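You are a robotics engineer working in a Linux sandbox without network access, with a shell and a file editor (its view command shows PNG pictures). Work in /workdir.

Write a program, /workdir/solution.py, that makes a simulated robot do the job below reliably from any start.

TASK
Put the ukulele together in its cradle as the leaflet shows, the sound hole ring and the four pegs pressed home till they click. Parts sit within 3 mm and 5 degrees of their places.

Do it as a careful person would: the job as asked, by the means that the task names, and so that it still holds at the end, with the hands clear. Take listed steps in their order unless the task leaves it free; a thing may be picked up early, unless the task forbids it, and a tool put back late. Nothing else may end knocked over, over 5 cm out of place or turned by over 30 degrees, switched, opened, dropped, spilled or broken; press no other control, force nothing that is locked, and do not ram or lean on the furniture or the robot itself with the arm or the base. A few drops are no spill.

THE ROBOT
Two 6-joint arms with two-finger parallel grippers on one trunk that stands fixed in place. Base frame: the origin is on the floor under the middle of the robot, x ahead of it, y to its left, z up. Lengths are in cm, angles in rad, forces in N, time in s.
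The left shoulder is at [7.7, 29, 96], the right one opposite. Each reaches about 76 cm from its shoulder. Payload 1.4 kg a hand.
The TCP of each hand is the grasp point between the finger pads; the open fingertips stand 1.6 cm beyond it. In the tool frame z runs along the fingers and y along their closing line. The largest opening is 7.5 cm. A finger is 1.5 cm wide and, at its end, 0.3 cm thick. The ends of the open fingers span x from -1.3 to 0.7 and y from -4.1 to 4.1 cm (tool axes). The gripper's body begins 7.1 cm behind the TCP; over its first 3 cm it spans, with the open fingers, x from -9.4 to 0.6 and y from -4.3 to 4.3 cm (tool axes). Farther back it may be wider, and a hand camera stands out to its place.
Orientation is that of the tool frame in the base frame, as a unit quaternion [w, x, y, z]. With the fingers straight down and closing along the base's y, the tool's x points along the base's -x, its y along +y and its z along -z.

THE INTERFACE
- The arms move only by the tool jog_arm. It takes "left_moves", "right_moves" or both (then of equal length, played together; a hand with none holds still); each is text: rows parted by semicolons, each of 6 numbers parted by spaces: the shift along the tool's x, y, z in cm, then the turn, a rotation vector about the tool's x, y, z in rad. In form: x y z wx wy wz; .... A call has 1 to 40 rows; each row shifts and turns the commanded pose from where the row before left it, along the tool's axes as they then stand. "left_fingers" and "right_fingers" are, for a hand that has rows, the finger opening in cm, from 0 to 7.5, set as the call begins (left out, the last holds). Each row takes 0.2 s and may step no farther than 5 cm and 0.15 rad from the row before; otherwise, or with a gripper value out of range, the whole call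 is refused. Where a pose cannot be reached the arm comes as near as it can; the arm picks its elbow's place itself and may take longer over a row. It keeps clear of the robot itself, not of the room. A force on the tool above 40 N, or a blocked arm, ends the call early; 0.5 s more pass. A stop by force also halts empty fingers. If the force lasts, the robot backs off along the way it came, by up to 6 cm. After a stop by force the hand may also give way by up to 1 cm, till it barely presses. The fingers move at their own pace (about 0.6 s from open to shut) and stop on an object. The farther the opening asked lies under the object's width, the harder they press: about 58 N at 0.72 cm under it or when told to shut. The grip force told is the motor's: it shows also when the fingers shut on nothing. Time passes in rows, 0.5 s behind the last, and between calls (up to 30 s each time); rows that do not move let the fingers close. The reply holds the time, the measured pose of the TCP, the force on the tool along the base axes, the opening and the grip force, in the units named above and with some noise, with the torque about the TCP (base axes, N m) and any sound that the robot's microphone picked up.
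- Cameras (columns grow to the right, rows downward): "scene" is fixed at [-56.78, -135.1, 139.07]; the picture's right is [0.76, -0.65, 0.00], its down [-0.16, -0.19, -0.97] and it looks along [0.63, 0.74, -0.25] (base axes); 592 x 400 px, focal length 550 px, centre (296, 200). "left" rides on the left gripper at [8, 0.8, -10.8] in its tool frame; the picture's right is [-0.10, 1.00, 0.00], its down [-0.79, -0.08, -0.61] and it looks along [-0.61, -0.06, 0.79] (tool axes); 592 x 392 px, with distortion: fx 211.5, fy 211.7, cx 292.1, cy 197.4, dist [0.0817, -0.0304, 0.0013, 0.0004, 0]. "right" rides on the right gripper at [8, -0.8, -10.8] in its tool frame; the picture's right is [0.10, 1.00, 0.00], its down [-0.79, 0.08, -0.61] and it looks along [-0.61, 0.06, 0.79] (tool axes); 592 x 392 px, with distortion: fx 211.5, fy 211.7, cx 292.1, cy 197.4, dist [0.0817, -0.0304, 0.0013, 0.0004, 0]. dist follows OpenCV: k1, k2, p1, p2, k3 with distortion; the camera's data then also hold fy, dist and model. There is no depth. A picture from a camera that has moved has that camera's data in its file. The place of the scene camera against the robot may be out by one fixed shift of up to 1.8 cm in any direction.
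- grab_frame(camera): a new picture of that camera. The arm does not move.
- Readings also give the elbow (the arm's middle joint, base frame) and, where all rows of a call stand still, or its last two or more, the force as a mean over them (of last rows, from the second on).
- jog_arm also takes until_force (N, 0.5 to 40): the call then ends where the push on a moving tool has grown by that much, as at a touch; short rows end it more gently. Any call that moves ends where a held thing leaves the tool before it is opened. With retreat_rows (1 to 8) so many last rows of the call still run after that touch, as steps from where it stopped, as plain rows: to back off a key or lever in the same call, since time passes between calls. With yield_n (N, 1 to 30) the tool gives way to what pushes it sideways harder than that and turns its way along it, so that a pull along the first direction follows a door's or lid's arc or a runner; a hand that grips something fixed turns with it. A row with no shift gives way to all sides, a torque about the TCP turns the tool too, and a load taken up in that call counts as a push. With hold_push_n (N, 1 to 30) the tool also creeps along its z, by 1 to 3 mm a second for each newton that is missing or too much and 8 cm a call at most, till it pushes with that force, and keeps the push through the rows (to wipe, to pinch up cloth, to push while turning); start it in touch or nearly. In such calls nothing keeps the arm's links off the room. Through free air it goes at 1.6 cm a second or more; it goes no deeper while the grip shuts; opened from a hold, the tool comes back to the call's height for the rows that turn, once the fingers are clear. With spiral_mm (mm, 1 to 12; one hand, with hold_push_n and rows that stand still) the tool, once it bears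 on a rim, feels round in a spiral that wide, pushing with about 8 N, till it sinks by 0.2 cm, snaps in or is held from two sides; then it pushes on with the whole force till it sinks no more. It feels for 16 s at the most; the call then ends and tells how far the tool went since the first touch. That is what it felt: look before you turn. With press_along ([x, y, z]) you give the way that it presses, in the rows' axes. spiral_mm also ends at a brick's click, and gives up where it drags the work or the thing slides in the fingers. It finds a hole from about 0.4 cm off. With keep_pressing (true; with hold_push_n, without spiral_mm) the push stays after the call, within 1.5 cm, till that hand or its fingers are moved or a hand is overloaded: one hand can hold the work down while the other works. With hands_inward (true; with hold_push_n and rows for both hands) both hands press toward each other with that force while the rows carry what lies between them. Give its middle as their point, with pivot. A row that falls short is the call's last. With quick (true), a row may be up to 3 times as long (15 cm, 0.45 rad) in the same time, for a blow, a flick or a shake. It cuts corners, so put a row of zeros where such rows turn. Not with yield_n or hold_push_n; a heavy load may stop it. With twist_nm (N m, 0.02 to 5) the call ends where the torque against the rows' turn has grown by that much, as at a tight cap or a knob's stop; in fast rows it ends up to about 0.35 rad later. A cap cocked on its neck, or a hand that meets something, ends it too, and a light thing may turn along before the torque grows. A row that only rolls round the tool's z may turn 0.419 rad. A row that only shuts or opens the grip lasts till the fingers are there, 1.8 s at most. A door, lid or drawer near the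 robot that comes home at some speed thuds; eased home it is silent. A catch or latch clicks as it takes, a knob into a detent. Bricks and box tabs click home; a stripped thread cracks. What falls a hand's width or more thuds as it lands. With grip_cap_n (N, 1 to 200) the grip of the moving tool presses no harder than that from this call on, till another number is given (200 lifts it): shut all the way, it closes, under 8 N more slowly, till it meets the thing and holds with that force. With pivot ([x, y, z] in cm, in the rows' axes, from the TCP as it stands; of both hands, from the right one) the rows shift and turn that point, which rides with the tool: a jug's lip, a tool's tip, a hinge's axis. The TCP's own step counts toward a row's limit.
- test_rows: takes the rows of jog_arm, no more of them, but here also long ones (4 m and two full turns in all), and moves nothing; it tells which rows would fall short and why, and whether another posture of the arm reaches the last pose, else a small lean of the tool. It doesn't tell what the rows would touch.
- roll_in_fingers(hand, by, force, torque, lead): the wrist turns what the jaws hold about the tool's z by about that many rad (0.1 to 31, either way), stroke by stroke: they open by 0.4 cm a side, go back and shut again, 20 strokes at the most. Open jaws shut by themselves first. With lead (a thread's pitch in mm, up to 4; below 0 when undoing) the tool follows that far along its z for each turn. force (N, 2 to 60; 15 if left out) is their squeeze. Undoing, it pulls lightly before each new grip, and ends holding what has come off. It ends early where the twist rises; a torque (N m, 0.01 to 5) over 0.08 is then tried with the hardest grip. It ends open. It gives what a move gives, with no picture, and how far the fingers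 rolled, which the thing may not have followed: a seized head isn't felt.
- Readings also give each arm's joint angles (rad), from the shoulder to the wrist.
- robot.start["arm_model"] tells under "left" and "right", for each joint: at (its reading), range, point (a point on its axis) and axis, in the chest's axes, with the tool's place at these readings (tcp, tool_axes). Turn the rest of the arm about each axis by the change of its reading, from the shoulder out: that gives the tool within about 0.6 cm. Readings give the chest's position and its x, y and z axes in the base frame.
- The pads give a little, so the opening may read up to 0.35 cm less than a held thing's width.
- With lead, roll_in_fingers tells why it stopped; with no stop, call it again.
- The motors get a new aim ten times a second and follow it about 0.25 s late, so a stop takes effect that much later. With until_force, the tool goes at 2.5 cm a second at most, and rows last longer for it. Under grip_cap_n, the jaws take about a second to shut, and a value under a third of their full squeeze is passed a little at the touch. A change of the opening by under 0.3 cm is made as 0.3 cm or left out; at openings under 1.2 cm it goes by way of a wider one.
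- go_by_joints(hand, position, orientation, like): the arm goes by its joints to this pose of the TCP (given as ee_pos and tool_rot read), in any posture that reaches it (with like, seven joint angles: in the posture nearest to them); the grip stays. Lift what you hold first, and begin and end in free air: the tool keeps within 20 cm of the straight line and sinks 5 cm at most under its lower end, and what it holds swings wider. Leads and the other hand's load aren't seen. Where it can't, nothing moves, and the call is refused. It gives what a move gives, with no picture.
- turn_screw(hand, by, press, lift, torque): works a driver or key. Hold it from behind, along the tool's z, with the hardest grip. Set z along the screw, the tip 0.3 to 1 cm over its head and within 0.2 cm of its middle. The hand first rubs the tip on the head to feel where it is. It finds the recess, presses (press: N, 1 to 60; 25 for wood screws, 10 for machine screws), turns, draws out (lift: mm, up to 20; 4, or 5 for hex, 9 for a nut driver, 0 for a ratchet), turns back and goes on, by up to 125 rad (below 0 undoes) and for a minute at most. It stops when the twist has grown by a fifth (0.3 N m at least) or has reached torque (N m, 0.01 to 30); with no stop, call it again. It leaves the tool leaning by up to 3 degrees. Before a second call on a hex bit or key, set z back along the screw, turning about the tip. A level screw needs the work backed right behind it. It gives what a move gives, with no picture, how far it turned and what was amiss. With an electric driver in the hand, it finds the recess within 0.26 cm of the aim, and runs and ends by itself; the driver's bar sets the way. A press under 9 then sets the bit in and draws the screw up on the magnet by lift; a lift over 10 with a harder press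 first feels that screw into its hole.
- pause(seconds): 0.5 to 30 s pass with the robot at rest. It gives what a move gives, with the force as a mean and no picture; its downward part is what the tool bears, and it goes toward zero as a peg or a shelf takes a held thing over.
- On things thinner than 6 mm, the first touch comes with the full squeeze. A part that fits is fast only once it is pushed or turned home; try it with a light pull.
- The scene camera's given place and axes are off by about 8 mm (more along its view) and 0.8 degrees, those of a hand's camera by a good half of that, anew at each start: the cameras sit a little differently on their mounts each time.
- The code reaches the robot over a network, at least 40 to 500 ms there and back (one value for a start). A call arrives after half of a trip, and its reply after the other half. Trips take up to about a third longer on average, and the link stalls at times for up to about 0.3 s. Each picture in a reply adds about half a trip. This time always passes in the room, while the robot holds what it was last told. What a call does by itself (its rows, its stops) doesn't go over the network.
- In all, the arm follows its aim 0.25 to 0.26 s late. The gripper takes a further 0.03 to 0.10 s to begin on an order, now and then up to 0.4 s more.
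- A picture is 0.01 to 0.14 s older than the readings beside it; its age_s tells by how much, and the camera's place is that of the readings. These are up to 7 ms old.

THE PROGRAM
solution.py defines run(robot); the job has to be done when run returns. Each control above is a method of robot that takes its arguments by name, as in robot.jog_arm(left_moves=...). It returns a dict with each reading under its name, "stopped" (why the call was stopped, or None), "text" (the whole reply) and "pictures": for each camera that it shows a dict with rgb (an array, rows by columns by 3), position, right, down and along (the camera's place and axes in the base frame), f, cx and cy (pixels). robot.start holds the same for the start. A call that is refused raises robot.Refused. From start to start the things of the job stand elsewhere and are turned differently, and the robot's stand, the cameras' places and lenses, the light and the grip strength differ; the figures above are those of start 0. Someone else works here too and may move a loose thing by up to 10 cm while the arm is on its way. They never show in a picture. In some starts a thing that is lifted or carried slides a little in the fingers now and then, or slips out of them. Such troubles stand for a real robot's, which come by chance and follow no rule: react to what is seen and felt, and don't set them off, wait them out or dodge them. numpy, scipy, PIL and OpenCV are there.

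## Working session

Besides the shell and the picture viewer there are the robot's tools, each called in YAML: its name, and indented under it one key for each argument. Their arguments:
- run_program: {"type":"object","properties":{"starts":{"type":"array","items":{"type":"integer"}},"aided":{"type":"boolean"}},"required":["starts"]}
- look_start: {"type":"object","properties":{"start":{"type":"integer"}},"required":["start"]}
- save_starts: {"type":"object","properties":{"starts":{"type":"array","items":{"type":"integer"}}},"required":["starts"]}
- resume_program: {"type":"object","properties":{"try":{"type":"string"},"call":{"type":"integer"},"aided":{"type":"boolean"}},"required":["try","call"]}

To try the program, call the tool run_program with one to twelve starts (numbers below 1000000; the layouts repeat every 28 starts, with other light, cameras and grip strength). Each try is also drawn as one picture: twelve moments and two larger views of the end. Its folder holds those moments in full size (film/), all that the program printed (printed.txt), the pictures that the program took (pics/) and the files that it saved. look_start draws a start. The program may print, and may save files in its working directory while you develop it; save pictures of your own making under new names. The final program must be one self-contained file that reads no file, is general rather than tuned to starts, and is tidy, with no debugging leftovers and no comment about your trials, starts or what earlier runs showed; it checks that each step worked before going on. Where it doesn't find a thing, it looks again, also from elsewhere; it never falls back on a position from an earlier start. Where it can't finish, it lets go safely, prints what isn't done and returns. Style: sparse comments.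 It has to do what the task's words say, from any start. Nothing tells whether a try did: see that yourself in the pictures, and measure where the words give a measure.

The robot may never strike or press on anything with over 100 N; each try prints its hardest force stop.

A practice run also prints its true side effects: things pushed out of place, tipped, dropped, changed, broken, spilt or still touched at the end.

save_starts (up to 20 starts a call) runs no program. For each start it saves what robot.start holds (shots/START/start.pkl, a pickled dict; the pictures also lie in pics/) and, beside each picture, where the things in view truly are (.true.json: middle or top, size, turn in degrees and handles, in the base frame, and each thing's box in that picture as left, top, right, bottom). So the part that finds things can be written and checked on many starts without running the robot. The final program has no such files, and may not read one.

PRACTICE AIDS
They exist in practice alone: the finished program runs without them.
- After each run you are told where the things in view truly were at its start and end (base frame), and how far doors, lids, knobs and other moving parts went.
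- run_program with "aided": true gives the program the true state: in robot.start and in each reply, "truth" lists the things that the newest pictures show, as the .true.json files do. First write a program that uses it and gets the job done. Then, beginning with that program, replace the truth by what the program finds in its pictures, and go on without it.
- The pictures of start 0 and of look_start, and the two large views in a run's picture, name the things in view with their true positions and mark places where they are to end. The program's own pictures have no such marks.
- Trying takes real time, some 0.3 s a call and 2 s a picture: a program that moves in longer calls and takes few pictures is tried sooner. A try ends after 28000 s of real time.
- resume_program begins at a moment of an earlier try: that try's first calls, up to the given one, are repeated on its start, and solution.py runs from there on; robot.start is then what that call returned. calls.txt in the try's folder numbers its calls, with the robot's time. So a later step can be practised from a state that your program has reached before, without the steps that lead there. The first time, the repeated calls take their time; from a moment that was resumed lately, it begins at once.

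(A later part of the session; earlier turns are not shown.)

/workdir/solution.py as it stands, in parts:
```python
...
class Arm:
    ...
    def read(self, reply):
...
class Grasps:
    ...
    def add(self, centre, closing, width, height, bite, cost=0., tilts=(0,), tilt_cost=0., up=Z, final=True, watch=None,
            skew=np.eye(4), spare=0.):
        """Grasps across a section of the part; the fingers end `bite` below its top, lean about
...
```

View /tmp/m.jpg

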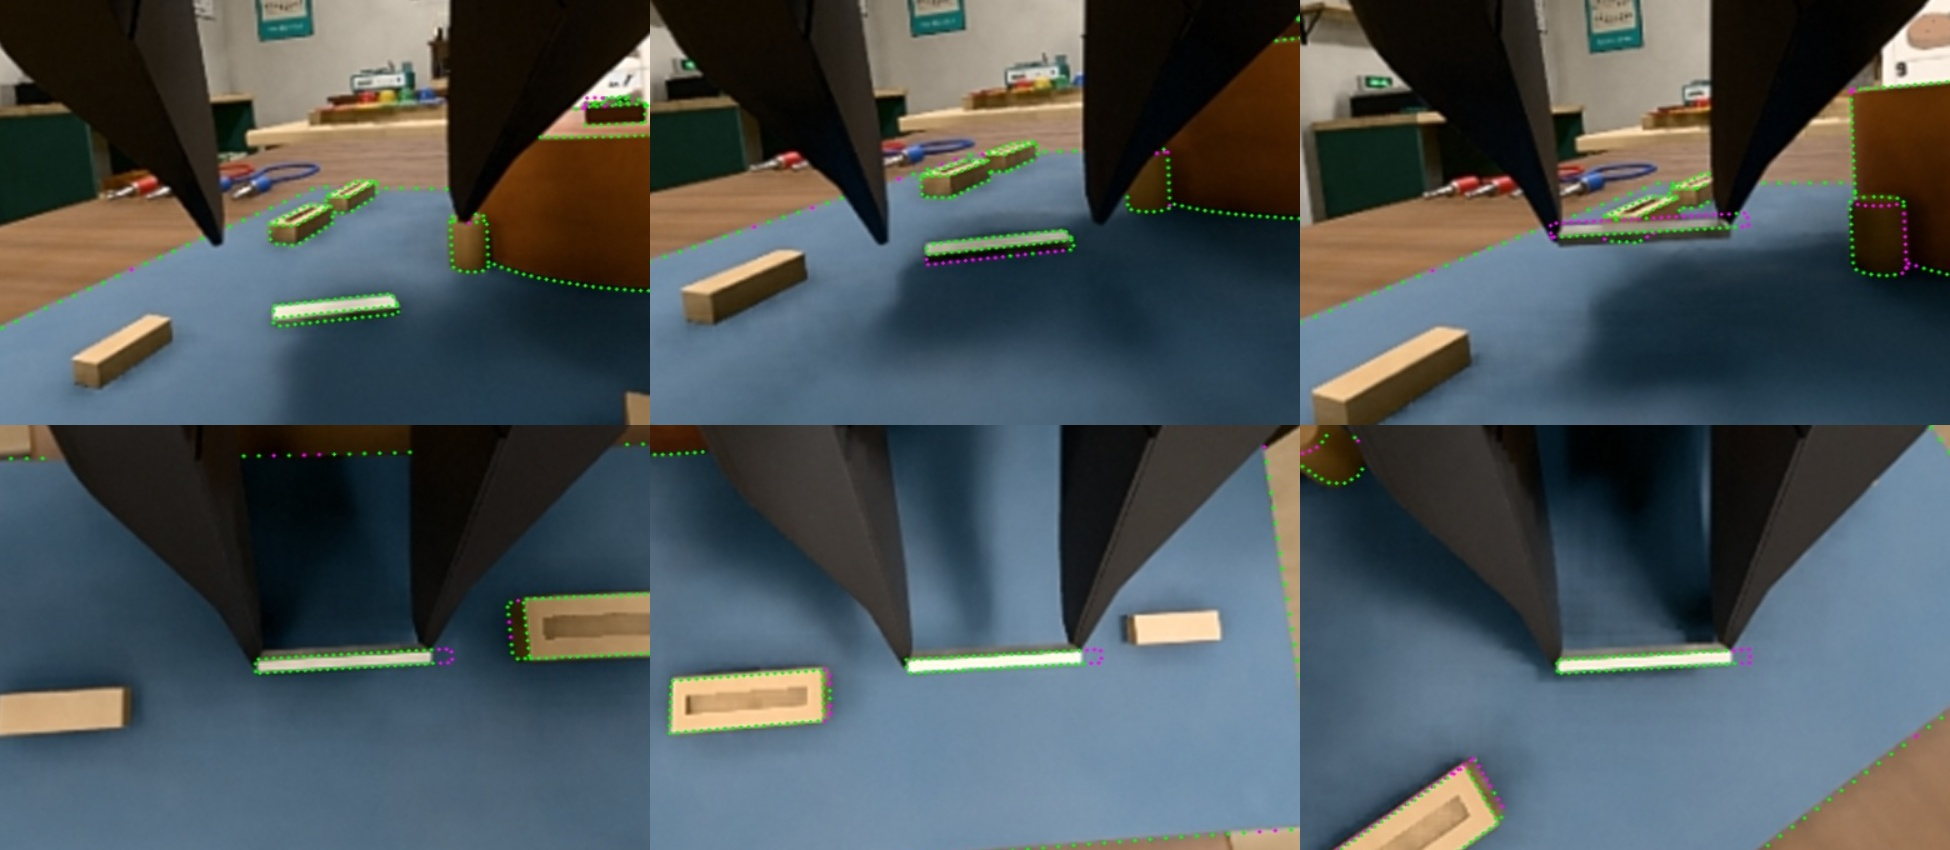

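```bash
cd /workdir/dev && export PYTHONPATH=.:$PYTHONPATH && python build.py --final && wc /workdir/solution.py && python -m py_compile /workdir/solution.py && grep -n -i 'DEV\|truth\|log(\|pickle\|open(\|start[0-9]\|trial' /workdir/solution.py | head -30; cat build.py
```

```text
  2454  16108 125295 /workdir/solution.py
74:    """Covariance of a pose from deviations in cm and degrees."""
354:    return np.stack([np.log(r + g + b), (r - b) / (r + b), (r - g) / (r + g)], -1)
892:        light = np.uint8(np.log(cv2.GaussianBlur(view.rgb.sum(2), (0, 0), .5) + 18) * 38)
964:    wanted, found = (np.log((c + 25) / (behind[shown] + 25)) for c in (colour[shown], seen[shown] / gain))
990:        """Covariance of the pose from deviations about the part's middle, in the axes it is given in or its own."""
import re,glob,sys,types
def source(upto=None,strip=True):
    fs=[f for f in sorted(glob.glob('/workdir/dev/src/*.py')) if upto is None or f.split('/')[-1][0]<=upto]
    s='\n\n'.join(open(f).read() for f in fs)
    return re.sub(r'\bv\((-?[\d.]+)\)',r'\1',s) if strip else s
def module(upto=None):
    m=types.ModuleType('S'); s=source(upto); open('/workdir/dev/_all.py','w').write(s); exec(compile(s,'/workdir/dev/_all.py','exec'),m.__dict__); return m
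if __name__=='__main__':
    s=source()
    if '--final' in sys.argv: sys.argv.remove('--final'); s=re.sub(r'\n{4,}','\n\n\n',''.join(l for l in s.splitlines(True) if '#DEV' not in l)).rstrip()+'\n'
    if len(sys.argv)>1: s+='\n\n'+'\n'.join(open(f).read() for f in sys.argv[1:])
    open('/workdir/solution.py','w').write(s); compile(s,'s','exec')
```

```bash
cd /workdir && sed -n 1,520p solution.py
```

```text
"""Assembles the ukulele kit.

Lengths are in cm. The world frame is the work board's: its origin lies on the board under the
middle of the body, x points away from the robot, y to the body's tail, z up.
"""
import collections
import copy
import itertools

import cv2
import numpy as np
from scipy.spatial import ConvexHull, cKDTree
from scipy.spatial.transform import Rotation

DEG = np.pi / 180
X, Y, Z = np.eye(3)


def rot(vector):
    return Rotation.from_rotvec(vector).as_matrix()


def rotvec(matrix):
    return Rotation.from_matrix(matrix).as_rotvec()


def pose(place=(0, 0, 0), turn=None):
    T = np.eye(4)
    T[:3, 3] = place
    if turn is not None:
        T[:3, :3] = turn
    return T


def inv(T):
    return pose(-T[:3, :3].T @ T[:3, 3], T[:3, :3].T)


def step(d):
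    return pose(d[:3], rot(d[3:]))


def gap(A, B):
    """The shift and turn, in A's axes, that lead from pose A to pose B."""
    D = inv(A) @ B
    return np.r_[D[:3, 3], rotvec(D[:3, :3])]


def apply(T, points):
    return np.asarray(points, float) @ T[:3, :3].T + T[:3, 3]


def backed(T, distance):
    return T @ pose(-distance * Z)


def moved(T, by):
    return pose(by) @ T


def turned_about(point, turn):
    return pose(point, turn) @ pose(np.negative(point))


def norm(vectors):
    return np.linalg.norm(vectors, axis=-1)


def unit(vectors):
    return vectors / (norm(vectors)[..., None] + 1e-12)


def spread(shift, turn):
    """Covariance of a pose from deviations in cm and degrees."""
    return np.diag(np.r_[np.broadcast_to(shift, 3), np.broadcast_to(turn, 3) * DEG] ** 2)


# ---------------------------------------------------------------- shapes

FELT, WOOD, ROSE, BONE, BLACK, MAPLE, CREAM, TABLE, BRASS, HAND, DARK, ROOM = range(12)
COLOURS = np.array([(77, 100, 118), (163, 93, 52), (76, 52, 42), (195, 190, 175), (38, 38, 40),
                    (157, 127, 82), (186, 166, 131), (134, 103, 77), (155, 140, 52), (58, 56, 53),
                    (36, 16, 5), (150, 140, 115)], float)


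def area_vector(loop):
    return np.cross(loop, np.roll(loop, -1, -2)).sum(-2) / 2


def level(outline, z):
    return np.c_[outline, np.full(len(outline), z)]


def circle(radius, x=0., y=0., n=12):
    a = (np.arange(n) + .5) * 2 * np.pi / n
    return np.c_[np.cos(a), np.sin(a)] * radius * (1 + 3.3 / n ** 2) + (x, y)


def rectangle(x0, x1, y0, y1):
    return np.array([(x0, y0), (x1, y0), (x1, y1), (x0, y1)], float)


def mirrored(half):
    half = np.array(half, float)
    return np.r_[half, half[::-1] * (-1, 1)]


def rounded(line):
    pairs = np.stack([.75 * line[:-1] + .25 * line[1:], .25 * line[:-1] + .75 * line[1:]], 1)
    return np.r_[line[:1], pairs.reshape(-1, 2)[1:-1], line[-1:]]


class Shape:
    """A solid as flat faces, with the edges between them."""

    def __init__(self):
        self.faces, self.edges, self.bold = [], [], None

    def loft(self, rings, material, bore=None):
        rings = np.array(rings, float)
        axis = unit(area_vector(rings[0]))
        if axis @ (rings[-1] - rings[0]).sum(0) < 0:
            rings, axis = rings[:, ::-1], -axis
        walls = [rings]
        if bore is not None:
            bore = np.array(bore, float)
            walls.append(bore[:, ::-1] if area_vector(bore[0]) @ axis > 0 else bore)
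        self.faces.append(([w[0][::-1] for w in walls], -axis, material))
        self.faces.append(([w[-1] for w in walls], axis, material))
        for w in walls:
            ahead = np.roll(w, -1, 1)
            quads = np.stack([w[:-1], ahead[:-1], ahead[1:], w[1:]], 2)
            normals = unit(area_vector(quads))
            self.faces += [([q], n, material) for q, n in zip(quads.reshape(-1, 4, 3), normals.reshape(-1, 3))]
            cap = np.broadcast_to(axis, normals[:1].shape)
            around = np.stack([w, ahead, np.r_[-cap, normals], np.r_[normals, cap]], 2)
            along = np.stack([w[:-1], w[1:], np.roll(normals, 1, 1), normals], 2)
            self.edges += [around.reshape(-1, 4, 3), along.reshape(-1, 4, 3)]
        return self

    def prism(self, outline, z0, z1, material, bore=None):
        bore = None if bore is None else [level(bore, z0), level(bore, z1)]
        return self.loft([level(outline, z0), level(outline, z1)], material, bore)

    def box(self, x0, x1, y0, y1, z0, z1, material):
        return self.prism(rectangle(x0, x1, y0, y1), z0, z1, material)

    def pin(self, x, y, z):
        return self.loft([level(circle(r, x, y, 8), z + h) for r, h in ((0.22, 0), (0.21, 0.36), (0.16, 0.52))], BONE)

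    def mark(self, loop, normal, material, hole=None):
        loops = [l if (area_vector(l) @ normal > 0) == (k == 0) else l[::-1]
                 for k, l in enumerate([loop] if hole is None else [loop, hole])]
        loops = [l + .004 * normal for l in loops]
        self.faces.append((loops, normal, material))
        for l in loops:
            self.edges.append(np.stack([l, np.roll(l, -1, 0), 0 * l + normal, 0 * l - normal], 1))
        return self

    def done(self):
        fans = [[(f[0][0], a, b) for l in f for a, b in zip(l, np.roll(l, -1, 0))][1:] if len(f) > 1 else
                [(f[0][0], a, b) for a, b in zip(f[0][1:-1], f[0][2:])] for f, _, _ in self.faces]
        self.triangles = np.array([t for fan in fans for t in fan])
        self.counts = np.array([len(fan) for fan in fans])
        self.centres = np.array([f[0].mean(0) for f, _, _ in self.faces])
        self.normals = np.array([n for _, n, _ in self.faces])
        self.materials = np.array([m for _, _, m in self.faces])
        self.edges = np.concatenate(self.edges)
        self.sharp = (self.edges[:, 2] * self.edges[:, 3]).sum(1) < .65
        self.low, self.high = self.edges[:, :2].min((0, 1)), self.edges[:, :2].max((0, 1))
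        self.points = np.concatenate([np.linspace(a, b, 1 + int(norm(b - a)), endpoint=False) for a, b in self.edges[:, :2]])
        self.points = self.points[np.unique(np.round(self.points / .4), axis=0, return_index=True)[1]]
        return self

    def cast(self, origin, rays):
        """Depth and face number where rays from one point first meet the solid."""
        depth, face = np.full(len(rays), np.inf), np.zeros(len(rays), int)
        ends = (np.array([self.low - .01, self.high + .01]) - origin)[:, None] / (rays + 1e-12)
        near = np.flatnonzero(ends.max(0).min(1) > np.maximum(ends.min(0).max(1), 0))
        height = ((self.centres - origin) * self.normals).sum(1)
        front = np.flatnonzero(height < 0)
        if len(near) and len(front):
            corners = self.triangles[np.repeat(height < 0, self.counts)] - origin
            sides = np.cross(corners, np.roll(corners, -1, 1))
            volume = (sides[:, 0] * corners[:, 2]).sum(1)
            sign = np.where(abs(volume) > 1e-9, np.sign(volume), 0)
            sides, d = (sides * sign[:, None, None]).astype(np.float32), rays[near].T.astype(np.float32)
            inside = (sides[:, 0] @ d >= 0) & (sides[:, 1] @ d >= 0) & (sides[:, 2] @ d >= 0)
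            starts = np.cumsum(self.counts[front]) - self.counts[front]
            f, r = np.nonzero(np.add.reduceat(inside * sign.astype(np.int8)[:, None], starts, dtype=np.int8))
            f, r = front[f], near[r]
            t = abs(height[f] / ((self.normals[f] * rays[r]).sum(1) - 1e-12))
            order = np.argsort(-t)
            depth[r[order]], face[r[order]] = t[order], f[order]
        return depth, face


TOP = 5.6
TABLE_Z = -.9
SOUND_HOLE_Y = -3.54
BRIDGE_PIN = (2.8, 5.14)
NECK_PINS = (-3.31, -14.93)
NECK_DEPTH = 4.15
GROOVE = (-17.87, -18.47)
HEAD_HALF = 2.3
PEG_HOLES = -21.18 + -2.09 * np.arange(4)
PEG_HOLE_Z = -0.92
BUTTON_TO_SLOT = 4.03
PEG_RESTS = -6.7 + 4.2 * np.arange(4)


def board_shape():
    s = Shape().box(-22.5, 9.5, -54, 26, TABLE_Z, 0, TABLE).done()
    s.materials[1] = FELT
    return s


def table_shape():
    return Shape().box(-29, 50, -90, 60, TABLE_Z - 3, TABLE_Z, TABLE).done()


def body_shape():
    side = rounded(np.array([
        (.5, 11.84), (2, 11.74), (3.6, 11.41), (5, 10.77), (6.34, 9.8), (7.35, 8.4), (7.82, 6.8),
        (7.98, 5.2), (7.63, 3.5), (7.05, 1.8), (6.25, 0), (5.39, -1.4), (5.1, -2.7), (5.49, -4.2),
        (5.79, -6), (6.13, -7.8), (5.81, -9.2), (5.2, -10.4), (4.1, -11.36), (2.8, -11.9), (2, -12)]))
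    s = Shape().prism(mirrored(side), 0, TOP - NECK_DEPTH, WOOD)
    s.prism(mirrored(np.r_[side, [(0.79, -12), (1.19, -10.41)]]), TOP - NECK_DEPTH, TOP, WOOD)
    s.mark(level(circle(2.12, 0, SOUND_HOLE_Y, 24), TOP), Z, DARK)
    return s.pin(BRIDGE_PIN[0], BRIDGE_PIN[1], TOP).pin(-BRIDGE_PIN[0], BRIDGE_PIN[1], TOP).done()


def cradle_shape():
    s, height, radius = Shape(), 2.12, 0.73
    for x, y in ((6.21, -2.2), (5.64, -11.33), (6.91, 10.54)):
        s.prism(circle(radius, x, y), 0, height, MAPLE).prism(circle(radius, -x, y), 0, height, MAPLE)
    return s.done()


def crutch_shape(x, y0, y1, outer, inner, seat, top):
    outline = mirrored([(outer, 0), (outer, top), (inner, top), (inner, seat)]) + (x, 0)
    return Shape().loft([level(outline, y)[:, [0, 2, 1]] for y in (y0, y1)], MAPLE).done()


def peg_rests_shape():
    s, fork = Shape(), mirrored([(0.78, 0), (0.8, 1.72), (0.42, 1.73), (.3, 1.3)])
    y0, y1, half, y2, y3, top = -45.2, -46.04, 0.38, -49.93, -51.31, 1.25
    for x in PEG_RESTS:
        s.loft([level(fork + (x, 0), y)[:, [0, 2, 1]] for y in (y0, y1)], MAPLE)
        s.box(x - half, x + half, y3, y2, 0, top, MAPLE)
    return s.done()


def holder_shape(x, length):
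    return Shape().box(x - length, x + length, 19.7, 21.3, 0, 1.06, MAPLE).done()


def rails_shape():
    return Shape().box(-19.8, -16.2, 19, 20, 0, .8, MAPLE).box(-19.8, -16.2, 4, 5, 0, .8, MAPLE).done()


def neck_shape():
    """Origin: the middle of the shoulder's top edge."""
    def section(y, half, side, depth, foot, top=0.):
        return level(mirrored([(half, top), (half, -side), (.8 * half + .2 * foot, -.4 * side - .6 * depth), (foot, -depth)]), y)[:, [0, 2, 1]]

    wide, narrow, thick, floor = 2.2, 1.81, 1.82, -0.32
    half = lambda y: wide + (narrow - wide) * y / GROOVE[0]
    s = Shape().loft([section(0, wide, 0.87, NECK_DEPTH, 0.65), section(-1.5, half(-1.5), 0.56, NECK_DEPTH, 0.9),
                      section(-3.2, half(-3.2), 0.66, 1.53, 0.9), section(-5, half(-5), 0.48, 1.28, 1),
                      section(GROOVE[0], narrow, 0.28, 1.57, 0.57)], WOOD)
    s.prism(mirrored([(1.15, 1.5), (0.77, 0)]), -NECK_DEPTH, 0, WOOD)
    s.box(-narrow, narrow, GROOVE[1], GROOVE[0], -thick, floor, WOOD)
    head = mirrored([(narrow, GROOVE[1]), (HEAD_HALF, -19.85), (HEAD_HALF, -28.94), (0.74, -30)])
    half_slot, y0, y1 = 1.19, -20.19, -28.37
    s.prism(head, -thick, 0, WOOD, mirrored([(half_slot - .25, y0), (half_slot, y0 - .25), (half_slot, y1 + .25), (half_slot - .25, y1)]))
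    for k, y in enumerate(PEG_HOLES):
        side = 1 if k % 2 else -1
        bushing, bore = (level(circle(r, y, PEG_HOLE_Z), side * HEAD_HALF)[:, [2, 0, 1]] for r in (0.58, 0.36))
        s.mark(bushing, side * X, BRASS, bore).mark(bore, side * X, DARK)
    return s.pin(0, NECK_PINS[0], 0).pin(0, NECK_PINS[1], 0).done()


def fretboard_shape():
    """Origin: on the underside, over the neck's origin."""
    end, top = -17.91, 0.52
    s = Shape().prism(mirrored([(2.26, end + 21), (1.78, end)]), 0, top, ROSE)
    for y in NECK_PINS:
        s.mark(level(circle(0.22, 0, y), top), Z, DARK)
    s.bold, half = sum(map(len, s.edges)), .07
    for y in -17.92 + 34.57 * (1 - 2 ** (-np.arange(1, 16) / 12)):
        s.mark(level(rectangle(-1.75, 1.75, y - half, y + half), top + .04), Z, BONE)
    return s.done()


def strip_shape(length, thickness, material):
    return Shape().box(-length / 2, length / 2, -thickness / 2, thickness / 2, 0, 1.1, material).done()


def ring_shape():
    """Origin: the middle of the flange's underside."""
    top, foot, inner = 0.32, -0.78, circle(1.77, n=28)
    outside = [level(circle(r, n=28), z) for r, z in ((2.08, foot), (2.08, 0), (2.8, 0), (2.8, top))]
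    s = Shape().loft(outside, BONE, [level(inner, foot), level(inner, top)])
    return s.mark(level(circle(2.37, n=28), top), Z, BLACK, level(circle(2.19, n=28), top)).done()


def bridge_shape():
    """Origin: on the underside, between the pin holes."""
    top, y0, y1 = 0.8, -1.1, 1.07
    s = Shape().prism(mirrored([(3.25, y0), (3.4, y0 + .15), (3.4, y1 - .15), (3.25, y1)]), 0, top, ROSE)
    s.box(-2.22, 2.14, 0.3, 1.03, top, 0.91, CREAM)
    s.mark(level(rectangle(-2.25, 2.23, -0.69, -0.33), top), Z, DARK)
    for x in (-BRIDGE_PIN[0], BRIDGE_PIN[0]):
        s.mark(level(circle(0.22, x, 0), top), Z, DARK)
    return s.done()


def peg_shape():
    """Origin: the tip; the peg points along x."""
    turned = ((0, 0.2), (-0.27, 0.29), (-4.35, 0.34), (-4.38, 0.53), (-4.67, 0.52), (-5.1, 0.41))
    s = Shape().loft([level(circle(r), x)[:, [2, 0, 1]] for x, r in turned], BLACK)
    button = mirrored([(0.43, -5.12), (.95, -5.69), (.95, -6.88), (0.45, -7.3)])[:, ::-1]
    return s.prism(button, -0.31, 0.32, BONE).done()


def finger_shape(side):
    """In the tool's axes, with the pad at y = 0."""
    cuts = ((1.49, 0.62, -0.58, -0.01, 0.26), (-1.13, 0.61, -2.84, 0.05, 0.73), (-5.5, .6, -6.25, 0.38, 2.56))
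    return Shape().loft([level(rectangle(back, front, side * pad, side * thick), z) for z, front, back, pad, thick in cuts], HAND).done()


def palm_shape():
    s = Shape().box(-9.4, .9, -6.5, 6.5, -10, -6.25, HAND)
    return s.prism(circle(3.2, -4.4), -20, -10, HAND).done()


FIXTURES = dict(
    table=table_shape(), board=board_shape(), cradle=cradle_shape(),
    neck_rest=crutch_shape(0, -25.96, -28.05, 2.93, 2.41, 3.79, 4.92),
    neck_stand=crutch_shape(-16.5, -31.99, -34.03, 2.98, 2.49, 2.37, 3.52),
    peg_rests=peg_rests_shape(), nut_holder=holder_shape(-3.5, 2.31), saddle_holder=holder_shape(4, 2.69),
    rails=rails_shape())
SHAPES = dict(body=body_shape(), neck=neck_shape(), fretboard=fretboard_shape(), nut=strip_shape(3.6, 0.51, BLACK),
              ring=ring_shape(), bridge=bridge_shape(), saddle=strip_shape(4.4, 0.3, BONE), peg=peg_shape())
FINGERS = {side: finger_shape(side) for side in (-1, 1)}
PALM = palm_shape()


# ---------------------------------------------------------------- seeing

def tones(rgb):
    r, g, b = np.moveaxis(np.maximum(rgb, 0) + 6, -1, 0)
    return np.stack([np.log(r + g + b), (r - b) / (r + b), (r - g) / (r + g)], -1)


def unlikeness(rgb):
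    """For each material, how little each pixel looks like it."""
    rgb = cv2.GaussianBlur(rgb, (0, 0), .6)
    blue = rgb[(tones(rgb)[..., 1] < -.08) & (rgb.sum(2) > 120)]
    gain = COLOURS[FELT] / np.median(blue, 0) if len(blue) > 3000 else 1
    seen, known = tones(rgb * gain).astype(np.float32), tones(.9 * COLOURS).astype(np.float32)
    width = np.float32([.3, .06, .035]) + np.float32([0, .25, .25]) * abs(known)
    width[FELT, 0], width[WOOD, 0], width[BONE, 0] = .5, .45, .2
    return np.array([np.minimum((((seen - k) / w) ** 2).sum(2), 9) for k, w in zip(known, width)])


class Thing:
    """A shape at a pose in the world or, while it rides with a hand, in that hand's tool frame."""

    def __init__(self, name, shape, T=None, riding=False, mute=False):
        self.name, self.shape, self.riding, self.mute = name, shape, riding, mute
        self.T = np.eye(4) if T is None else T
        self.cov, self.riders = None, []

    def move_to(self, T):
        for rider in self.riders:
            rider.move_to(T @ inv(self.T) @ rider.T)
        self.T = T

    def group(self):
        return [self] + [thing for rider in self.riders for thing in rider.group()]


def hand_things(opening, riding=True):
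    fingers = [Thing('finger', FINGERS[s], pose(s * opening / 2 * Y), riding, mute=riding) for s in (-1, 1)]
    return fingers + [Thing('palm', PALM, None, riding, mute=True)]


class View:
    """A picture, with the pose of the tool in the world and of the camera on the tool."""

    def __init__(self, picture, T, mount):
        self.rgb = picture['rgb'].astype(np.float32)
        self.f = np.array([picture['f'], picture.get('fy', picture['f'])])
        self.centre = np.array([picture['cx'], picture['cy']])
        self.dist = picture.get('dist', np.zeros(5))
        self.T, self.mount, self.cov, self.cost = T, mount, None, unlikeness(self.rgb)

    def move_to(self, T):
        self.T = T

    def frame(self, thing):
        """From the thing's axes to the camera's."""
        return inv(self.mount if thing.riding else self.T @ self.mount) @ thing.T

    def range_of(self, thing):
        """Distance to the nearest point of a thing that is in the picture."""
        p = apply(self.frame(thing), thing.shape.points)
        return norm(p[(p[:, 2] > 1) & self.within(p[:, :2] / np.maximum(p[:, 2:], 1))]).min(initial=999)

    def pixels(self, u):
        k1, k2, p1, p2, k3 = self.dist
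        x, y = u[..., 0], u[..., 1]
        r = np.minimum(x * x + y * y, 3.2)
        bent = np.stack([x * k + 2 * p1 * x * y + p2 * (r + 2 * x * x), y * k + p1 * (r + 2 * y * y) + 2 * p2 * x * y], -1)
        return bent * self.f + self.centre

    def within(self, u, margin=3):
        p = self.pixels(u)
        return ((p > margin) & (p < np.array(self.rgb.shape[1::-1]) - 1 - margin)).all(-1)

    def colours(self, u):
        return cv2.remap(self.rgb, self.pixels(u).astype(np.float32), None, cv2.INTER_CUBIC, borderMode=cv2.BORDER_REPLICATE)

    def cast(self, things, u):
        """Depth, thing number, material and expected colour along rays of the camera."""
        rays = np.c_[u, np.ones(len(u))]
        depth, owner = np.full(len(u), np.inf), np.full(len(u), -1)
        material, upward = np.full(len(u), ROOM), np.ones(len(u))
        up = (self.T @ self.mount)[2, :3]
        for k, thing in enumerate(things):
            F = self.frame(thing)
            d, face = thing.shape.cast(inv(F)[:3, 3], rays @ F[:3, :3])
            hit = d < depth
            depth[hit], owner[hit], material[hit] = d[hit], k, thing.shape.materials[face[hit]]
            upward[hit] = thing.shape.normals[face[hit]] @ F[:3, :3].T @ up
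        return depth, owner, material, COLOURS[material] * (.56 + .44 * np.maximum(upward, -.3))[:, None]

    def outline(self, things, spacing=3., only=None, fine=True):
        """Points on the edges that should show, with the step in colour expected across each."""
        found = []
        for k, thing in enumerate(things):
            if thing.mute or (only is not None and thing not in only):
                continue
            F, edges = self.frame(thing), thing.shape.edges
            facing = (edges[:, 2:] * (inv(F)[:3, 3] - edges[:, :1])).sum(2) > 0
            index = np.flatnonzero(np.where(thing.shape.sharp, facing.any(1), facing[:, 0] != facing[:, 1])[:None if fine else thing.shape.bold])
            a, b = apply(F, edges[index, 0]), apply(F, edges[index, 1])
            pieces = np.ceil(norm(b - a) / 2).astype(int)
            e = np.repeat(np.arange(len(a)), pieces)
            start = (np.arange(len(e)) - np.repeat(np.cumsum(pieces) - pieces, pieces)) / pieces[e]
            p = a[e] + start[:, None] * (b - a)[e]
            q = p + (b - a)[e] / pieces[e, None]
            length = norm(p[:, :2] / np.maximum(p[:, 2:], 1) - q[:, :2] / np.maximum(q[:, 2:], 1)) * self.f[0]
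            length *= (np.minimum(p[:, 2], q[:, 2]) > 2) & (norm(p[:, :2] + q[:, :2]) < 1.9 * (p[:, 2] + q[:, 2]))
            total = np.r_[0, np.cumsum(length)]
            at = np.arange(spacing / 2, total[-1], spacing * (2 if norm(thing.shape.high - thing.shape.low) > 60 else 1))
            i = np.searchsorted(total, at) - 1
            share = start[i] + (at - total[i]) / length[i] / pieces[e[i]]
            e = e[i]
            found.append(np.c_[np.full(len(e), k), index[e], share, a[e] + share[:, None] * (b - a)[e], (b - a)[e]])
        found = np.concatenate(found) if found else np.zeros((0, 9))
        found = found[self.within(found[:, 3:5] / found[:, 5:6])]
        owner, point, along = found[:, 0].astype(int), found[:, 3:6], found[:, 6:]
        u = point[:, :2] / point[:, 2:]
        across = unit((along[:, :2] - u * along[:, 2:])[:, ::-1] * (1, -1))
        offset = across * .15 / self.f[0]
        depth, hit, material, colour = (v.reshape(2, len(u), *v.shape[1:]) for v in self.cast(things, np.r_[u - offset, u + offset]))
        change, ahead = colour[1] - colour[0], point[:, 2] - depth
        keep = (ahead.max(0) < .02 * point[:, 2]) & ((hit == owner) & (ahead > -.04 * point[:, 2])).any(0) & (norm(change) > 24)
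        trust = np.where(material[0] == material[1], .4, 1.) * np.where((material == ROOM).any(0), .4, 1.)
        return dict(owner=owner[keep], edge=found[keep, 1].astype(int), share=found[keep, 2], point=point[keep], u=u[keep],
                    across=across[keep], change=change[keep], trust=trust[keep])

    def profiles(self, line, reach):
        """How well the picture shows the expected step, at half pixels across each edge point."""
        s = np.arange(-reach - 1, reach + 1.25, .5)
        u = line['u'][:, None] + s[:, None] * line['across'][:, None] / self.f[0]
        side = line['across'][:, None, ::-1] * (1, -1) * .8 / self.f[0]
        colour = (self.colours(u - side) + self.colours(u) + self.colours(u + side)) / 3
        slope = (colour[:, 4:] - colour[:, :-4]) / 2
        size = norm(line['change'])[:, None]
        alike = np.maximum((slope * line['change'][:, None]).sum(2) / size, 0)
        return s[2:-2], alike / size * 6 * (alike / (norm(slope) + 1e-6)) ** 2 * self.within(u[:, 2:-2], 1)

    def matches(self, line, reach):
        """Offsets and strengths of the likeliest places of each edge point."""
        s, response = self.profiles(line, reach)
        before, here, after = response[:, :-2], response[:, 1:-1], response[:, 2:]
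        peak = (here > before) & (here >= after) & (here > .15)
        place = s[1:-1] + .25 * (before - after) / np.minimum(before - 2 * here + after, -1e-6)
        best = np.argsort(-here * peak, 1)[:, :4]
        strength = np.minimum(np.take_along_axis(here * peak, best, 1), 1.2) ** 1.5
        return np.where(strength > 0, np.take_along_axis(place, best, 1), 0), strength

    def slopes(self, things, line, point, free):
        """Pixels across each edge point for a unit of each free pose's shift and turn."""
        u = point[:, :2] / point[:, 2:]
        g = np.c_[line['across'], -(line['across'] * u).sum(1)] * self.f[0] / point[:, 2:]
        riding = np.array([t.riding for t in things])[line['owner']]
        blocks = []
        for body in free:
            F = inv(self.mount) if body is self else self.frame(body)
            local = g @ F[:3, :3]
            acts = -1. * ~riding if body is self else np.array([t in body.group() for t in things])[line['owner']]
            blocks.append(np.c_[local, np.cross(apply(inv(F), point), local)] * acts[:, None])
        return np.concatenate(blocks, 1)

    def fit(self, things, free, reaches=(6, 3), only=None, spacing=3.):
        """Moves the free poses (things, and the view itself) till the edges lie on the picture's.

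        Returns for each thing the share of its edge points that the picture bears out, and their number.
        """
        prior = [body.T for body in free]
        firmness = np.zeros((6 * len(free), 6 * len(free)))
        for k, body in enumerate(free):
            firmness[6 * k:6 * k + 6, 6 * k:6 * k + 6] = np.linalg.inv(body.cov)
        for reach in reaches:
```

```bash
cd /workdir && cat > /tmp/unused.py <<'E'
import ast,sys,re,builtins,collections
src=open('/workdir/solution.py').read()
t=ast.parse(src)
names=collections.Counter(re.findall(r'[A-Za-z_]\w*',src))
for n in ast.walk(t):
    if isinstance(n,(ast.FunctionDef,ast.ClassDef)) and names[n.name]<2: print('unused def',n.name,n.lineno)
for n in t.body:
    if isinstance(n,ast.Assign):
        for x in ast.walk(n):
            if isinstance(x,ast.Name) and isinstance(x.ctx,ast.Store) and names[x.id]<2: print('unused global',x.id)
    if isinstance(n,(ast.Import,ast.ImportFrom)):
        for a in n.names:
            if names[a.asname or a.name]<2: print('unused import',a.name)
for f in ast.walk(t):
    if isinstance(f,ast.FunctionDef):
        st=set();ld=set()
        for x in ast.walk(f):
            if isinstance(x,ast.Name): (st if isinstance(x.ctx,ast.Store) else ld).add(x.id)
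        args={a.arg for a in f.args.args}
        u=(st|args)-ld-{'_','self'}
        if u: print('unused local',f.name,f.lineno,u)
# undefined names
import symtable
g=set(dir(builtins))
top=symtable.symtable(src,'s','exec')
g|={s.get_name() for s in top.get_symbols() if s.is_assigned() or s.is_imported() or s.is_namespace()}
def rec(tb):
    for s in tb.get_symbols():
        if s.is_global() and s.is_referenced() and s.get_name() not in g: print('undefined',s.get_name(),tb.get_name(),tb.get_lineno())
    for c in tb.get_children(): rec(c)
rec(top)
# attributes stored and never read
st=collections.Counter();ld=collections.Counter()
for x in ast.walk(t):
    if isinstance(x,ast.Attribute): (st if isinstance(x.ctx,ast.Store) else ld)[x.attr]+=1
print('attr unread',[a for a in st if a not in ld])
print(max(len(l) for l in src.splitlines()))
E
python /tmp/unused.py; grep -n '#' solution.py | head -80
```

```text
unused def run 2446
unused import ConvexHull
unused import cKDTree
unused local candidates 925 {'total'}
unused local slide_nut 1939 {'off'}
unused local confirm 2305 {'count', 'shown'}
attr unread []
165
78:# ---------------------------------------------------------------- shapes
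350:# ---------------------------------------------------------------- seeing
545:# ---------------------------------------------------------------- arms
549:STIFFNESS = np.array([8000, 8000, 8000, 1000, 1000, 1000])  # N cm per rad
550:FRICTION = np.array([5.5, 12, 4.5, 4, 4.5, 5]) / 1000  # rad by which a joint trails its command
840:# ---------------------------------------------------------------- finding
968:# ---------------------------------------------------------------- the kit
974:# A peg lies on its rest, or its button has slid off to one side.
1039:# How far a part may seem off its place, along the seat's axes and in degrees: to be home, and to be on its way there.
1170:# ---------------------------------------------------------------- room to move
1174:# The leaflet, and the leads that lie on either side of the board: x, y and height.
1254:# ---------------------------------------------------------------- planning
1258:# Fixtures by which a hand can hold the board: the fingertips' place, the width, a cost.
1331:        usable &= grasps.width < 3  # by its ends it would take the fretboard along
1398:# ---------------------------------------------------------------- the scene
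1521:            share = (share * count + .6 * 8) / (count + 8)  # a picture of the bare table neither agrees nor disagrees
1684:# ---------------------------------------------------------------- handling
1686:# Where a part is pressed on, how far the fingers are open for that, and the force.
1689:# Places across a peg hole to try.
1691:THREADED, SPANNED, BINDING = 3.55, 3.22, 2.94  # how far from home a peg stays in its hole, fits between the fingers, and needs force
1692:LIGHT, FIRMER, HEAVY = .35, .6, 1.3  # loads for feeling, as the cm by which they would bend the arm
1694:DEEP = 2.6  # a neck that is no farther from home than this would lift the body with it
2034:            arm.grip(opening)  # the fingers had the peg by its two ends
2170:# ---------------------------------------------------------------- the job
2173:PATIENCE = 4500  # s after which no further round is begun
2205:            if part.name in THIN and not part.handled and part.put_off % 3 == 0:  # it may be something else that looks like the part
2252:        for right in np.arange(-1, -22, -.5):  # any farther, and the board could tip over the table's edge
```

```bash
cd /workdir && sed -n 920,940p solution.py; sed -n 1935,1965p solution.py; sed -n 2168,2454p solution.py
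```

```text
def kept_out(points, table, margin=0.):
    x, y = np.moveaxis((points - table[:2, 3]) @ table[:2, :2], -1, 0)
    return (x > 17.5) | np.any([(x0 < x) & (x < x1) & (y0 - margin < y) & (y < y1 + margin) for x0, x1, y0, y1, _ in KEEP_OUT], 0)


def candidates(view, evidence, shape, turn, floor, allowed, count):
    """The likeliest poses of a part that lies at some height, turned any way about the vertical."""
    cell, pad = .2, 160
    top, materials, around, main, rise = template(shape, turn)
    plan = np.stack(np.meshgrid(np.arange(-34, 32, cell), np.arange(-64, 42, cell), indexing='ij'), -1)
    to_camera, maps = inv(view.T @ view.mount), {}
    keys = [(m, z, 1) for m, z in zip(materials, np.round(2 * top[:, 2] - .4) / 2)] + [(main, z, -1) for z in around[:, 2]]
    for m, z, sign in set(keys):
        seen = sampled(view, evidence[m], apply(to_camera, np.dstack([plan, np.full(plan.shape[:2], floor + z)])))
        maps[m, z, sign] = np.pad(seen / len(top) if sign > 0 else -.7 * np.maximum(seen, 0) / len(around), pad)
    size = norm(shape.high - shape.low)
    yaws, stride = np.arange(0, 360, 3 if size > 15 else 10) * DEG, 2 if size > 5 else 1
    score = np.zeros((len(yaws), *plan[::stride, ::stride].shape[:2]), np.float32)
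    for total, yaw in zip(score, yaws):
        for key, (i, j) in zip(keys, np.round(np.r_[top, around] @ rot(yaw * Z)[:2].T / cell).astype(int) + pad):
            total += maps[key][i:i + plan.shape[0]:stride, j:j + plan.shape[1]:stride]
                break
        done, fit.tilt = dropped() and not fit.tilt.any(), 0 * Z
        return done

    def slide_nut(self, fit, off):
        """Wipes the nut over the head to the fretboard's end, and back if need be. It leans, so that its rear edge catches in the groove."""
        arm, way = fit.arm, fit.seat.T[:3, 1]
        fit.tilt = NUT_TILT
        fit.touch_down(.2, -.45 * way)
        fit.wipe(way, .35, 1.)
        fit.bear()
        fit.twist(1.5, 1)
        fit.wipe(-way, .2, .5, lambda: fit.left() < .15)
        arm.relax()
        fit.tilt = 0 * Z
        arm.settle(fit.goal(np.clip(fit.left(), 0, .1), fit.off() * Y / 2), fit.probes, -Z, .15, 4)
        self.look(arm, fit.part, self.neck)
        return fit.left() < .4 and (abs(fit.off()[:2]) < (.6, .22)).all()

    def thread(self, fit):
        """Finds the hole with the peg's tip. Where the tip meets the head, that tells how far it is from the camera."""
        arm, part, seat = fit.arm, fit.part, fit.seat
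        self.look(arm, part, self.neck)
        for y, z in POKES:
            fit.hover(1.5, tolerance=.1, tries=4)
            self.look(arm, part, self.neck)
            fit.hover(1.3, y * Y + z * Z, .07)
            arm.exit = -(seat.entry + 1) * seat.way
            fit.advance(seat.entry - 2.2, y * Y + z * Z, patience=.6, most=1.6)
            stopped = fit.left()
            arm.relax()


# ---------------------------------------------------------------- the job

CLICKING = ('ring', 'peg')
PATIENCE = 4500  # s after which no further round is begun
LEANING_NUT = pose((0, .02, .24)) @ turned_about(.55 * Z, rot(-23 * DEG * X))


class Job(Hands):
    def __init__(self, robot):
        super().__init__(robot)
        self.located, self.hauls = set(), 0

    def survey(self):
        for arm in self.arms:
            if arm not in self.located:
                self.station(arm.partner, *PARK)
                self.locate(arm)
                self.located.add(arm)
        for place in (0, -47, 0), (1, 21, 0):
            self.glance(place)
        for part in self.parts:
            if not part.found:
                self.find(part, 6 if part.name == 'saddle' else 14)

    def need(self, part):
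        if not part.found and not self.find(part):
            raise Trouble('the %s was not found' % part.name)

    def move(self, part, seat, later=None):
        """Picks a part up and brings it to a better spot, or into its seat; then it returns the arm."""
        route = plan(self.arms, part, seat, self.space(part), later)
        if np.isinf(route.cost):
            part.put_off += 1
            part.loosen(.5, 5)
            self.look_at(part.place, part)
            if part.name in THIN and not part.handled and part.put_off % 3 == 0:  # it may be something else that looks like the part
                part.not_at.append(part.place)
                self.lose(part)
            raise Trouble('the %s cannot be taken' % part.name)
        arm, started = route.arm, part.name == 'peg' and seat.holds(part)
        turn = seat.turn_of(part.T)
        self.pick(arm, part, route.grasp, seat if started else None)
        if not started:
            self.lift(arm)
            if not isinstance(route.target, tuple):
                self.put_down(arm, route.target)
                part.tried = []
                return None
            turn = route.target[1]
        fit, arm.heard = Fit(arm, seat, turn), ''
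        if part.name == 'peg':
            self.start_peg(fit, started)
        else:
            self.insert(fit)
        seat.felt = arm.clicked() if part.name in CLICKING else part is self.neck and fit.left() < .15
        self.leave(arm)
        if part.name == 'peg':
            part.T, part.tried = seat.hanging(part), []
        return self.centre_nut(part, seat) if part.name == 'nut' else arm

    def clear_away(self, in_the_way, later):
        for part in self.parts:
            for _ in range(3):
                if part.last_seen is not None:
                    self.need(part)
                if part.found and not part.seat and in_the_way(part):
                    self.move(part, next(seat for seat in self.seats if seat.kind == part.name), later)

    def after_haul(self, shifts):
        """The arms as they would stand to the board if it were slid by two shifts."""
        ends, later = np.outer(HAND_LINES, Y), [copy.copy(arm) for arm in self.arms]
        for arm in later:
            arm.errors = arm.rebased(undoing(ends, ends + np.outer(shifts, X)))
        return later

    def bring_near(self):
        """Draws the board to where the hands reach the whole neck from above, and the right one can squeeze the last peg."""
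        holds = itertools.product((1, -1), range(-30, 31, 15))
        poses = np.array([self.seats[0].T @ self.seats[-1].local @ vice(*hold, 0, 7, 1.1, 7.5, 1.25) for hold in holds])
        spare = lambda arms: leeway(arms[1].joints(poses)).max()
        if spare(self.arms) > .06 or self.hauls > 3:
            return
        for right in np.arange(-1, -22, -.5):  # any farther, and the board could tip over the table's edge
            shifts = np.clip(right + 5.5, -14, 0), right
            if spare(self.after_haul(shifts)) > .14:
                break
        overhung = lambda part: part.place[0] < -21.5 or (part.points < (-22, 99, -.3)).all(1).any()
        self.clear_away(overhung, self.after_haul(shifts))
        self.hauls += 1
        self.haul(shifts)
        if spare(self.arms) < .06:
            raise Trouble('the board is still far off')

    def clear_neck_rest(self):
        under = lambda part: part is not self.neck and (abs(part.points[:, :2] - (0, -27)) < (2.8, 15)).all(1).any()
        self.clear_away(under, self.arms)

    def work_on(self, part, seat):
        """Presses or centres a part that has started into its seat, a few times at most; else moves it."""
        self.need(part)
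        started = seat.holds(part) and (seat.kind != 'peg' or seat.misfit(part)[0] > -SPANNED)
        seat.presses = seat.presses + 1 if started and seat.presses < dict(neck=np.inf, peg=4).get(seat.kind, 2) else 0
        if seat.kind == 'peg' and seat.holds(part):
            part.T = seat.hanging(part)
        if not seat.presses:
            return self.move(part, seat)
        if seat.kind == 'peg':
            return self.squeeze_peg(part, seat)
        if seat.kind == 'nut' and abs(seat.misfit(part)[0]) > HOME['nut'][0]:
            return self.centre_nut(part, seat)
        return self.press_down(part, seat)

    def fill(self, seat):
        loose = [part for part in self.parts if part.name == seat.kind and not part.seat]
        for part in loose:
            if not part.found and part.last_seen is not None and norm(part.last_seen - seat.T[:3, 3]) < 12:
                self.find(part, 5)
        for _ in range(6):
            part = min(loose, key=lambda part: (not (part.found and seat.holds(part)), part.put_off, not part.found, part.place[0]))
            if not seat.felt:
                arm = self.work_on(part, seat)
                if not arm:
                    continue
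            if seat.felt or seat.kind in HOME and self.confirm(part, seat):
                part.seat, seat.part, seat.presses, part.found, part.tried = seat, part, 0, True, []
                if part is self.neck:
                    self.look(arm, part)
                else:
                    part.move_to(seat.T)
                    seat.carrier.riders.append(part)
                return
            if seat.kind not in HOME:
                self.look(arm, part, *[self.neck] * (seat.carrier is self.neck))
        raise Trouble('the %s is not home' % seat.kind)

    def confirm(self, part, seat):
        """Whether a part is home, by a picture from above and one from the side, and two more in case of doubt."""
        riders, focus = seat.carrier.riders, [self.neck] * (seat.carrier is self.neck)
        for _ in range(2):
            part.move_to(seat.T)
            part.flat, part.cov, seen, leaning = False, part.doubt(.3, 8), True, 0
            for along in (None, unit(X - .45 * Z)):
                seat.carrier.riders, part.mute = riders + [part] * (part not in riders), True
                try:
                    view = self.look_at(part.place, *focus, nearest=13, along=along)
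                finally:
                    seat.carrier.riders, part.mute = riders, False
                things = self.fixtures + self.standing() + hand_things(view.opening)
                if part.name == 'nut' and along is None:
                    shifts = (0, .7, -.7, 1.4, -1.4)
                    part.T = seat.T @ pose(max(shifts, key=lambda x: self.suits(view, things, part, seat.T @ pose(x * X)) - .1 * abs(x)) * X)
                share, count = view.fit(things, [part], (6, 3, 2), part.group(), 2)[part]
                there, shown = presence(view, things, part)
                seen = seen and (share > .4 and there > .68 if part.name == 'nut' else share > .5 and there > .4)
                if part.name == 'nut':
                    leaning += self.suits(view, things, part, seat.T @ LEANING_NUT) - self.suits(view, things, part, seat.T)
            if seen and part.name == 'nut' and leaning > -.2 and seat.misfit(part)[1] > -.4:
                part.T = seat.T @ pose(seat.misfit(part)[0] * X) @ LEANING_NUT
            if seen and seat.holds(part, HOME):
                part.move_to(seat.T)
                return True
            if seen and seat.holds(part) and not part.seat:
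                return False
        if not seen:
            self.lose(part)
        return False

    @staticmethod
    def suits(view, things, nut, T):
        """How well a picture suits the nut in a pose, wherever along its groove."""
        before, nut.T = poses_of([nut]), T
        nut.cov = nut.doubt((.25, .05, .05), (1.5, .5, 1), False)
        score = view.fit(things, [nut], (4, 2, 2), [nut], 1.5)[nut][0] + 2 * presence(view, things, nut)[0]
        restore(before)
        return score

    def inspect(self):
        """Looks at the parts that only lie in their seats, and takes any that has moved as loose again."""
        for seat in self.seats[1:]:
            if seat.part and seat.kind not in CLICKING and not self.confirm(seat.part, seat):
                for part in seat.part.group():
                    part.seat.carrier.riders.remove(part)
                    part.seat.part, part.seat = None, None

    def askew(self):
        """The angle between the neck and the body."""
        self.look_at((0, -14, TOP), self.body, self.neck, nearest=27)
        return gap(self.seats[0].T, self.neck.T)[5]

    def straighten(self):
        """The joint has play: swings the head by a peg till the neck is in line with the body."""
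        for _ in range(5):
            angle = self.askew()
            if abs(angle) < .3 * DEG:
                return
            arm, part = self.pinch([seat.part for seat in self.seats[6:8]], np.flatnonzero(GRASPS['peg'].final))
            shift = angle * (part.place[1] - self.neck.T[1, 3]) * X
            arm.advance(moved(arm.T, shift), FINGERTIPS, unit(shift), 0, .2, patience=2)
            self.neck.move_to(self.neck.T @ pose(turn=rot(-angle * Z)))
            self.leave(arm)
        raise Trouble('the neck stays askew')

    def put_back(self):
        for _ in range(3):
            shifts = [apply(self.table.T, (0, y, 0))[0] for y in HAND_LINES]
            if max(shifts) < 2.5:
                return
            self.haul(np.maximum(shifts, 0))

    def recover(self):
        """Gets both hands clear and empty."""
        for arm in self.arms:
            part = arm.held
            if part:
                arm.grip(0)
            if part and arm.opening < .08 and not (part.name == 'saddle' and part.found):
                self.lose(part)
                part.T, part.riding, arm.held = arm.T @ part.T, False, None
            stays = arm.held and (part is self.neck or part.name == 'peg' and arm.exit is None)
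            if stays and any(seat.holds(self.placed(arm)) for seat in self.seats if seat.kind == part.name):
                self.leave(arm)
            if not arm.held and arm.exit is not None:
                arm.relax()
                arm.grip(min(arm.opening + 1, 7.5))
            self.withdraw(arm)
        for arm in self.arms:
            if arm.held:
                self.lay_aside(arm)
            if arm.mismatches > 1:
                self.park(arm.partner)
                self.park(arm)
                arm.unlearn()
                self.locate(arm)

    def attempt(self, step, *arguments, tries=8):
        for k in range(tries):
            try:
                if k:
                    self.recover()
                step(*arguments)
                return
            except (Trouble, self.robot.Refused) as trouble:
                print('Held up at %d s: %s' % (max(arm.time for arm in self.arms), trouble))
                reason = trouble
        raise Trouble(reason)

    def assemble(self):
        self.attempt(self.survey)
        self.attempt(self.bring_near)
        if not self.neck.seat:
            self.attempt(self.clear_neck_rest)
        for _ in range(8):
            try:
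                for seat in self.seats:
                    if not seat.part:
                        self.attempt(self.fill, seat, tries=4)
                self.attempt(self.straighten)
            except Trouble as trouble:
                print('Checking the work so far, since', trouble)
                self.attempt(self.recover)
            self.attempt(self.inspect)
            if all(seat.part for seat in self.seats) or max(arm.time for arm in self.arms) > PATIENCE:
                return

    def finish(self):
        self.recover()
        self.put_back()
        if all(seat.part for seat in self.seats):
            self.straighten()

    def rest(self):
        self.recover()
        for arm in self.arms:
            self.park(arm)


def run(robot):
    job = Job(robot)
    for phase in (job.assemble, lambda: job.attempt(job.finish), lambda: job.attempt(job.rest, tries=3)):
        try:
            phase()
        except Trouble as trouble:
            print('Gave up:', trouble)
    missing = [seat.kind for seat in job.seats if not seat.part]
    print('Not fitted: ' + ', '.join(missing) if missing else 'The ukulele is put together.')
```

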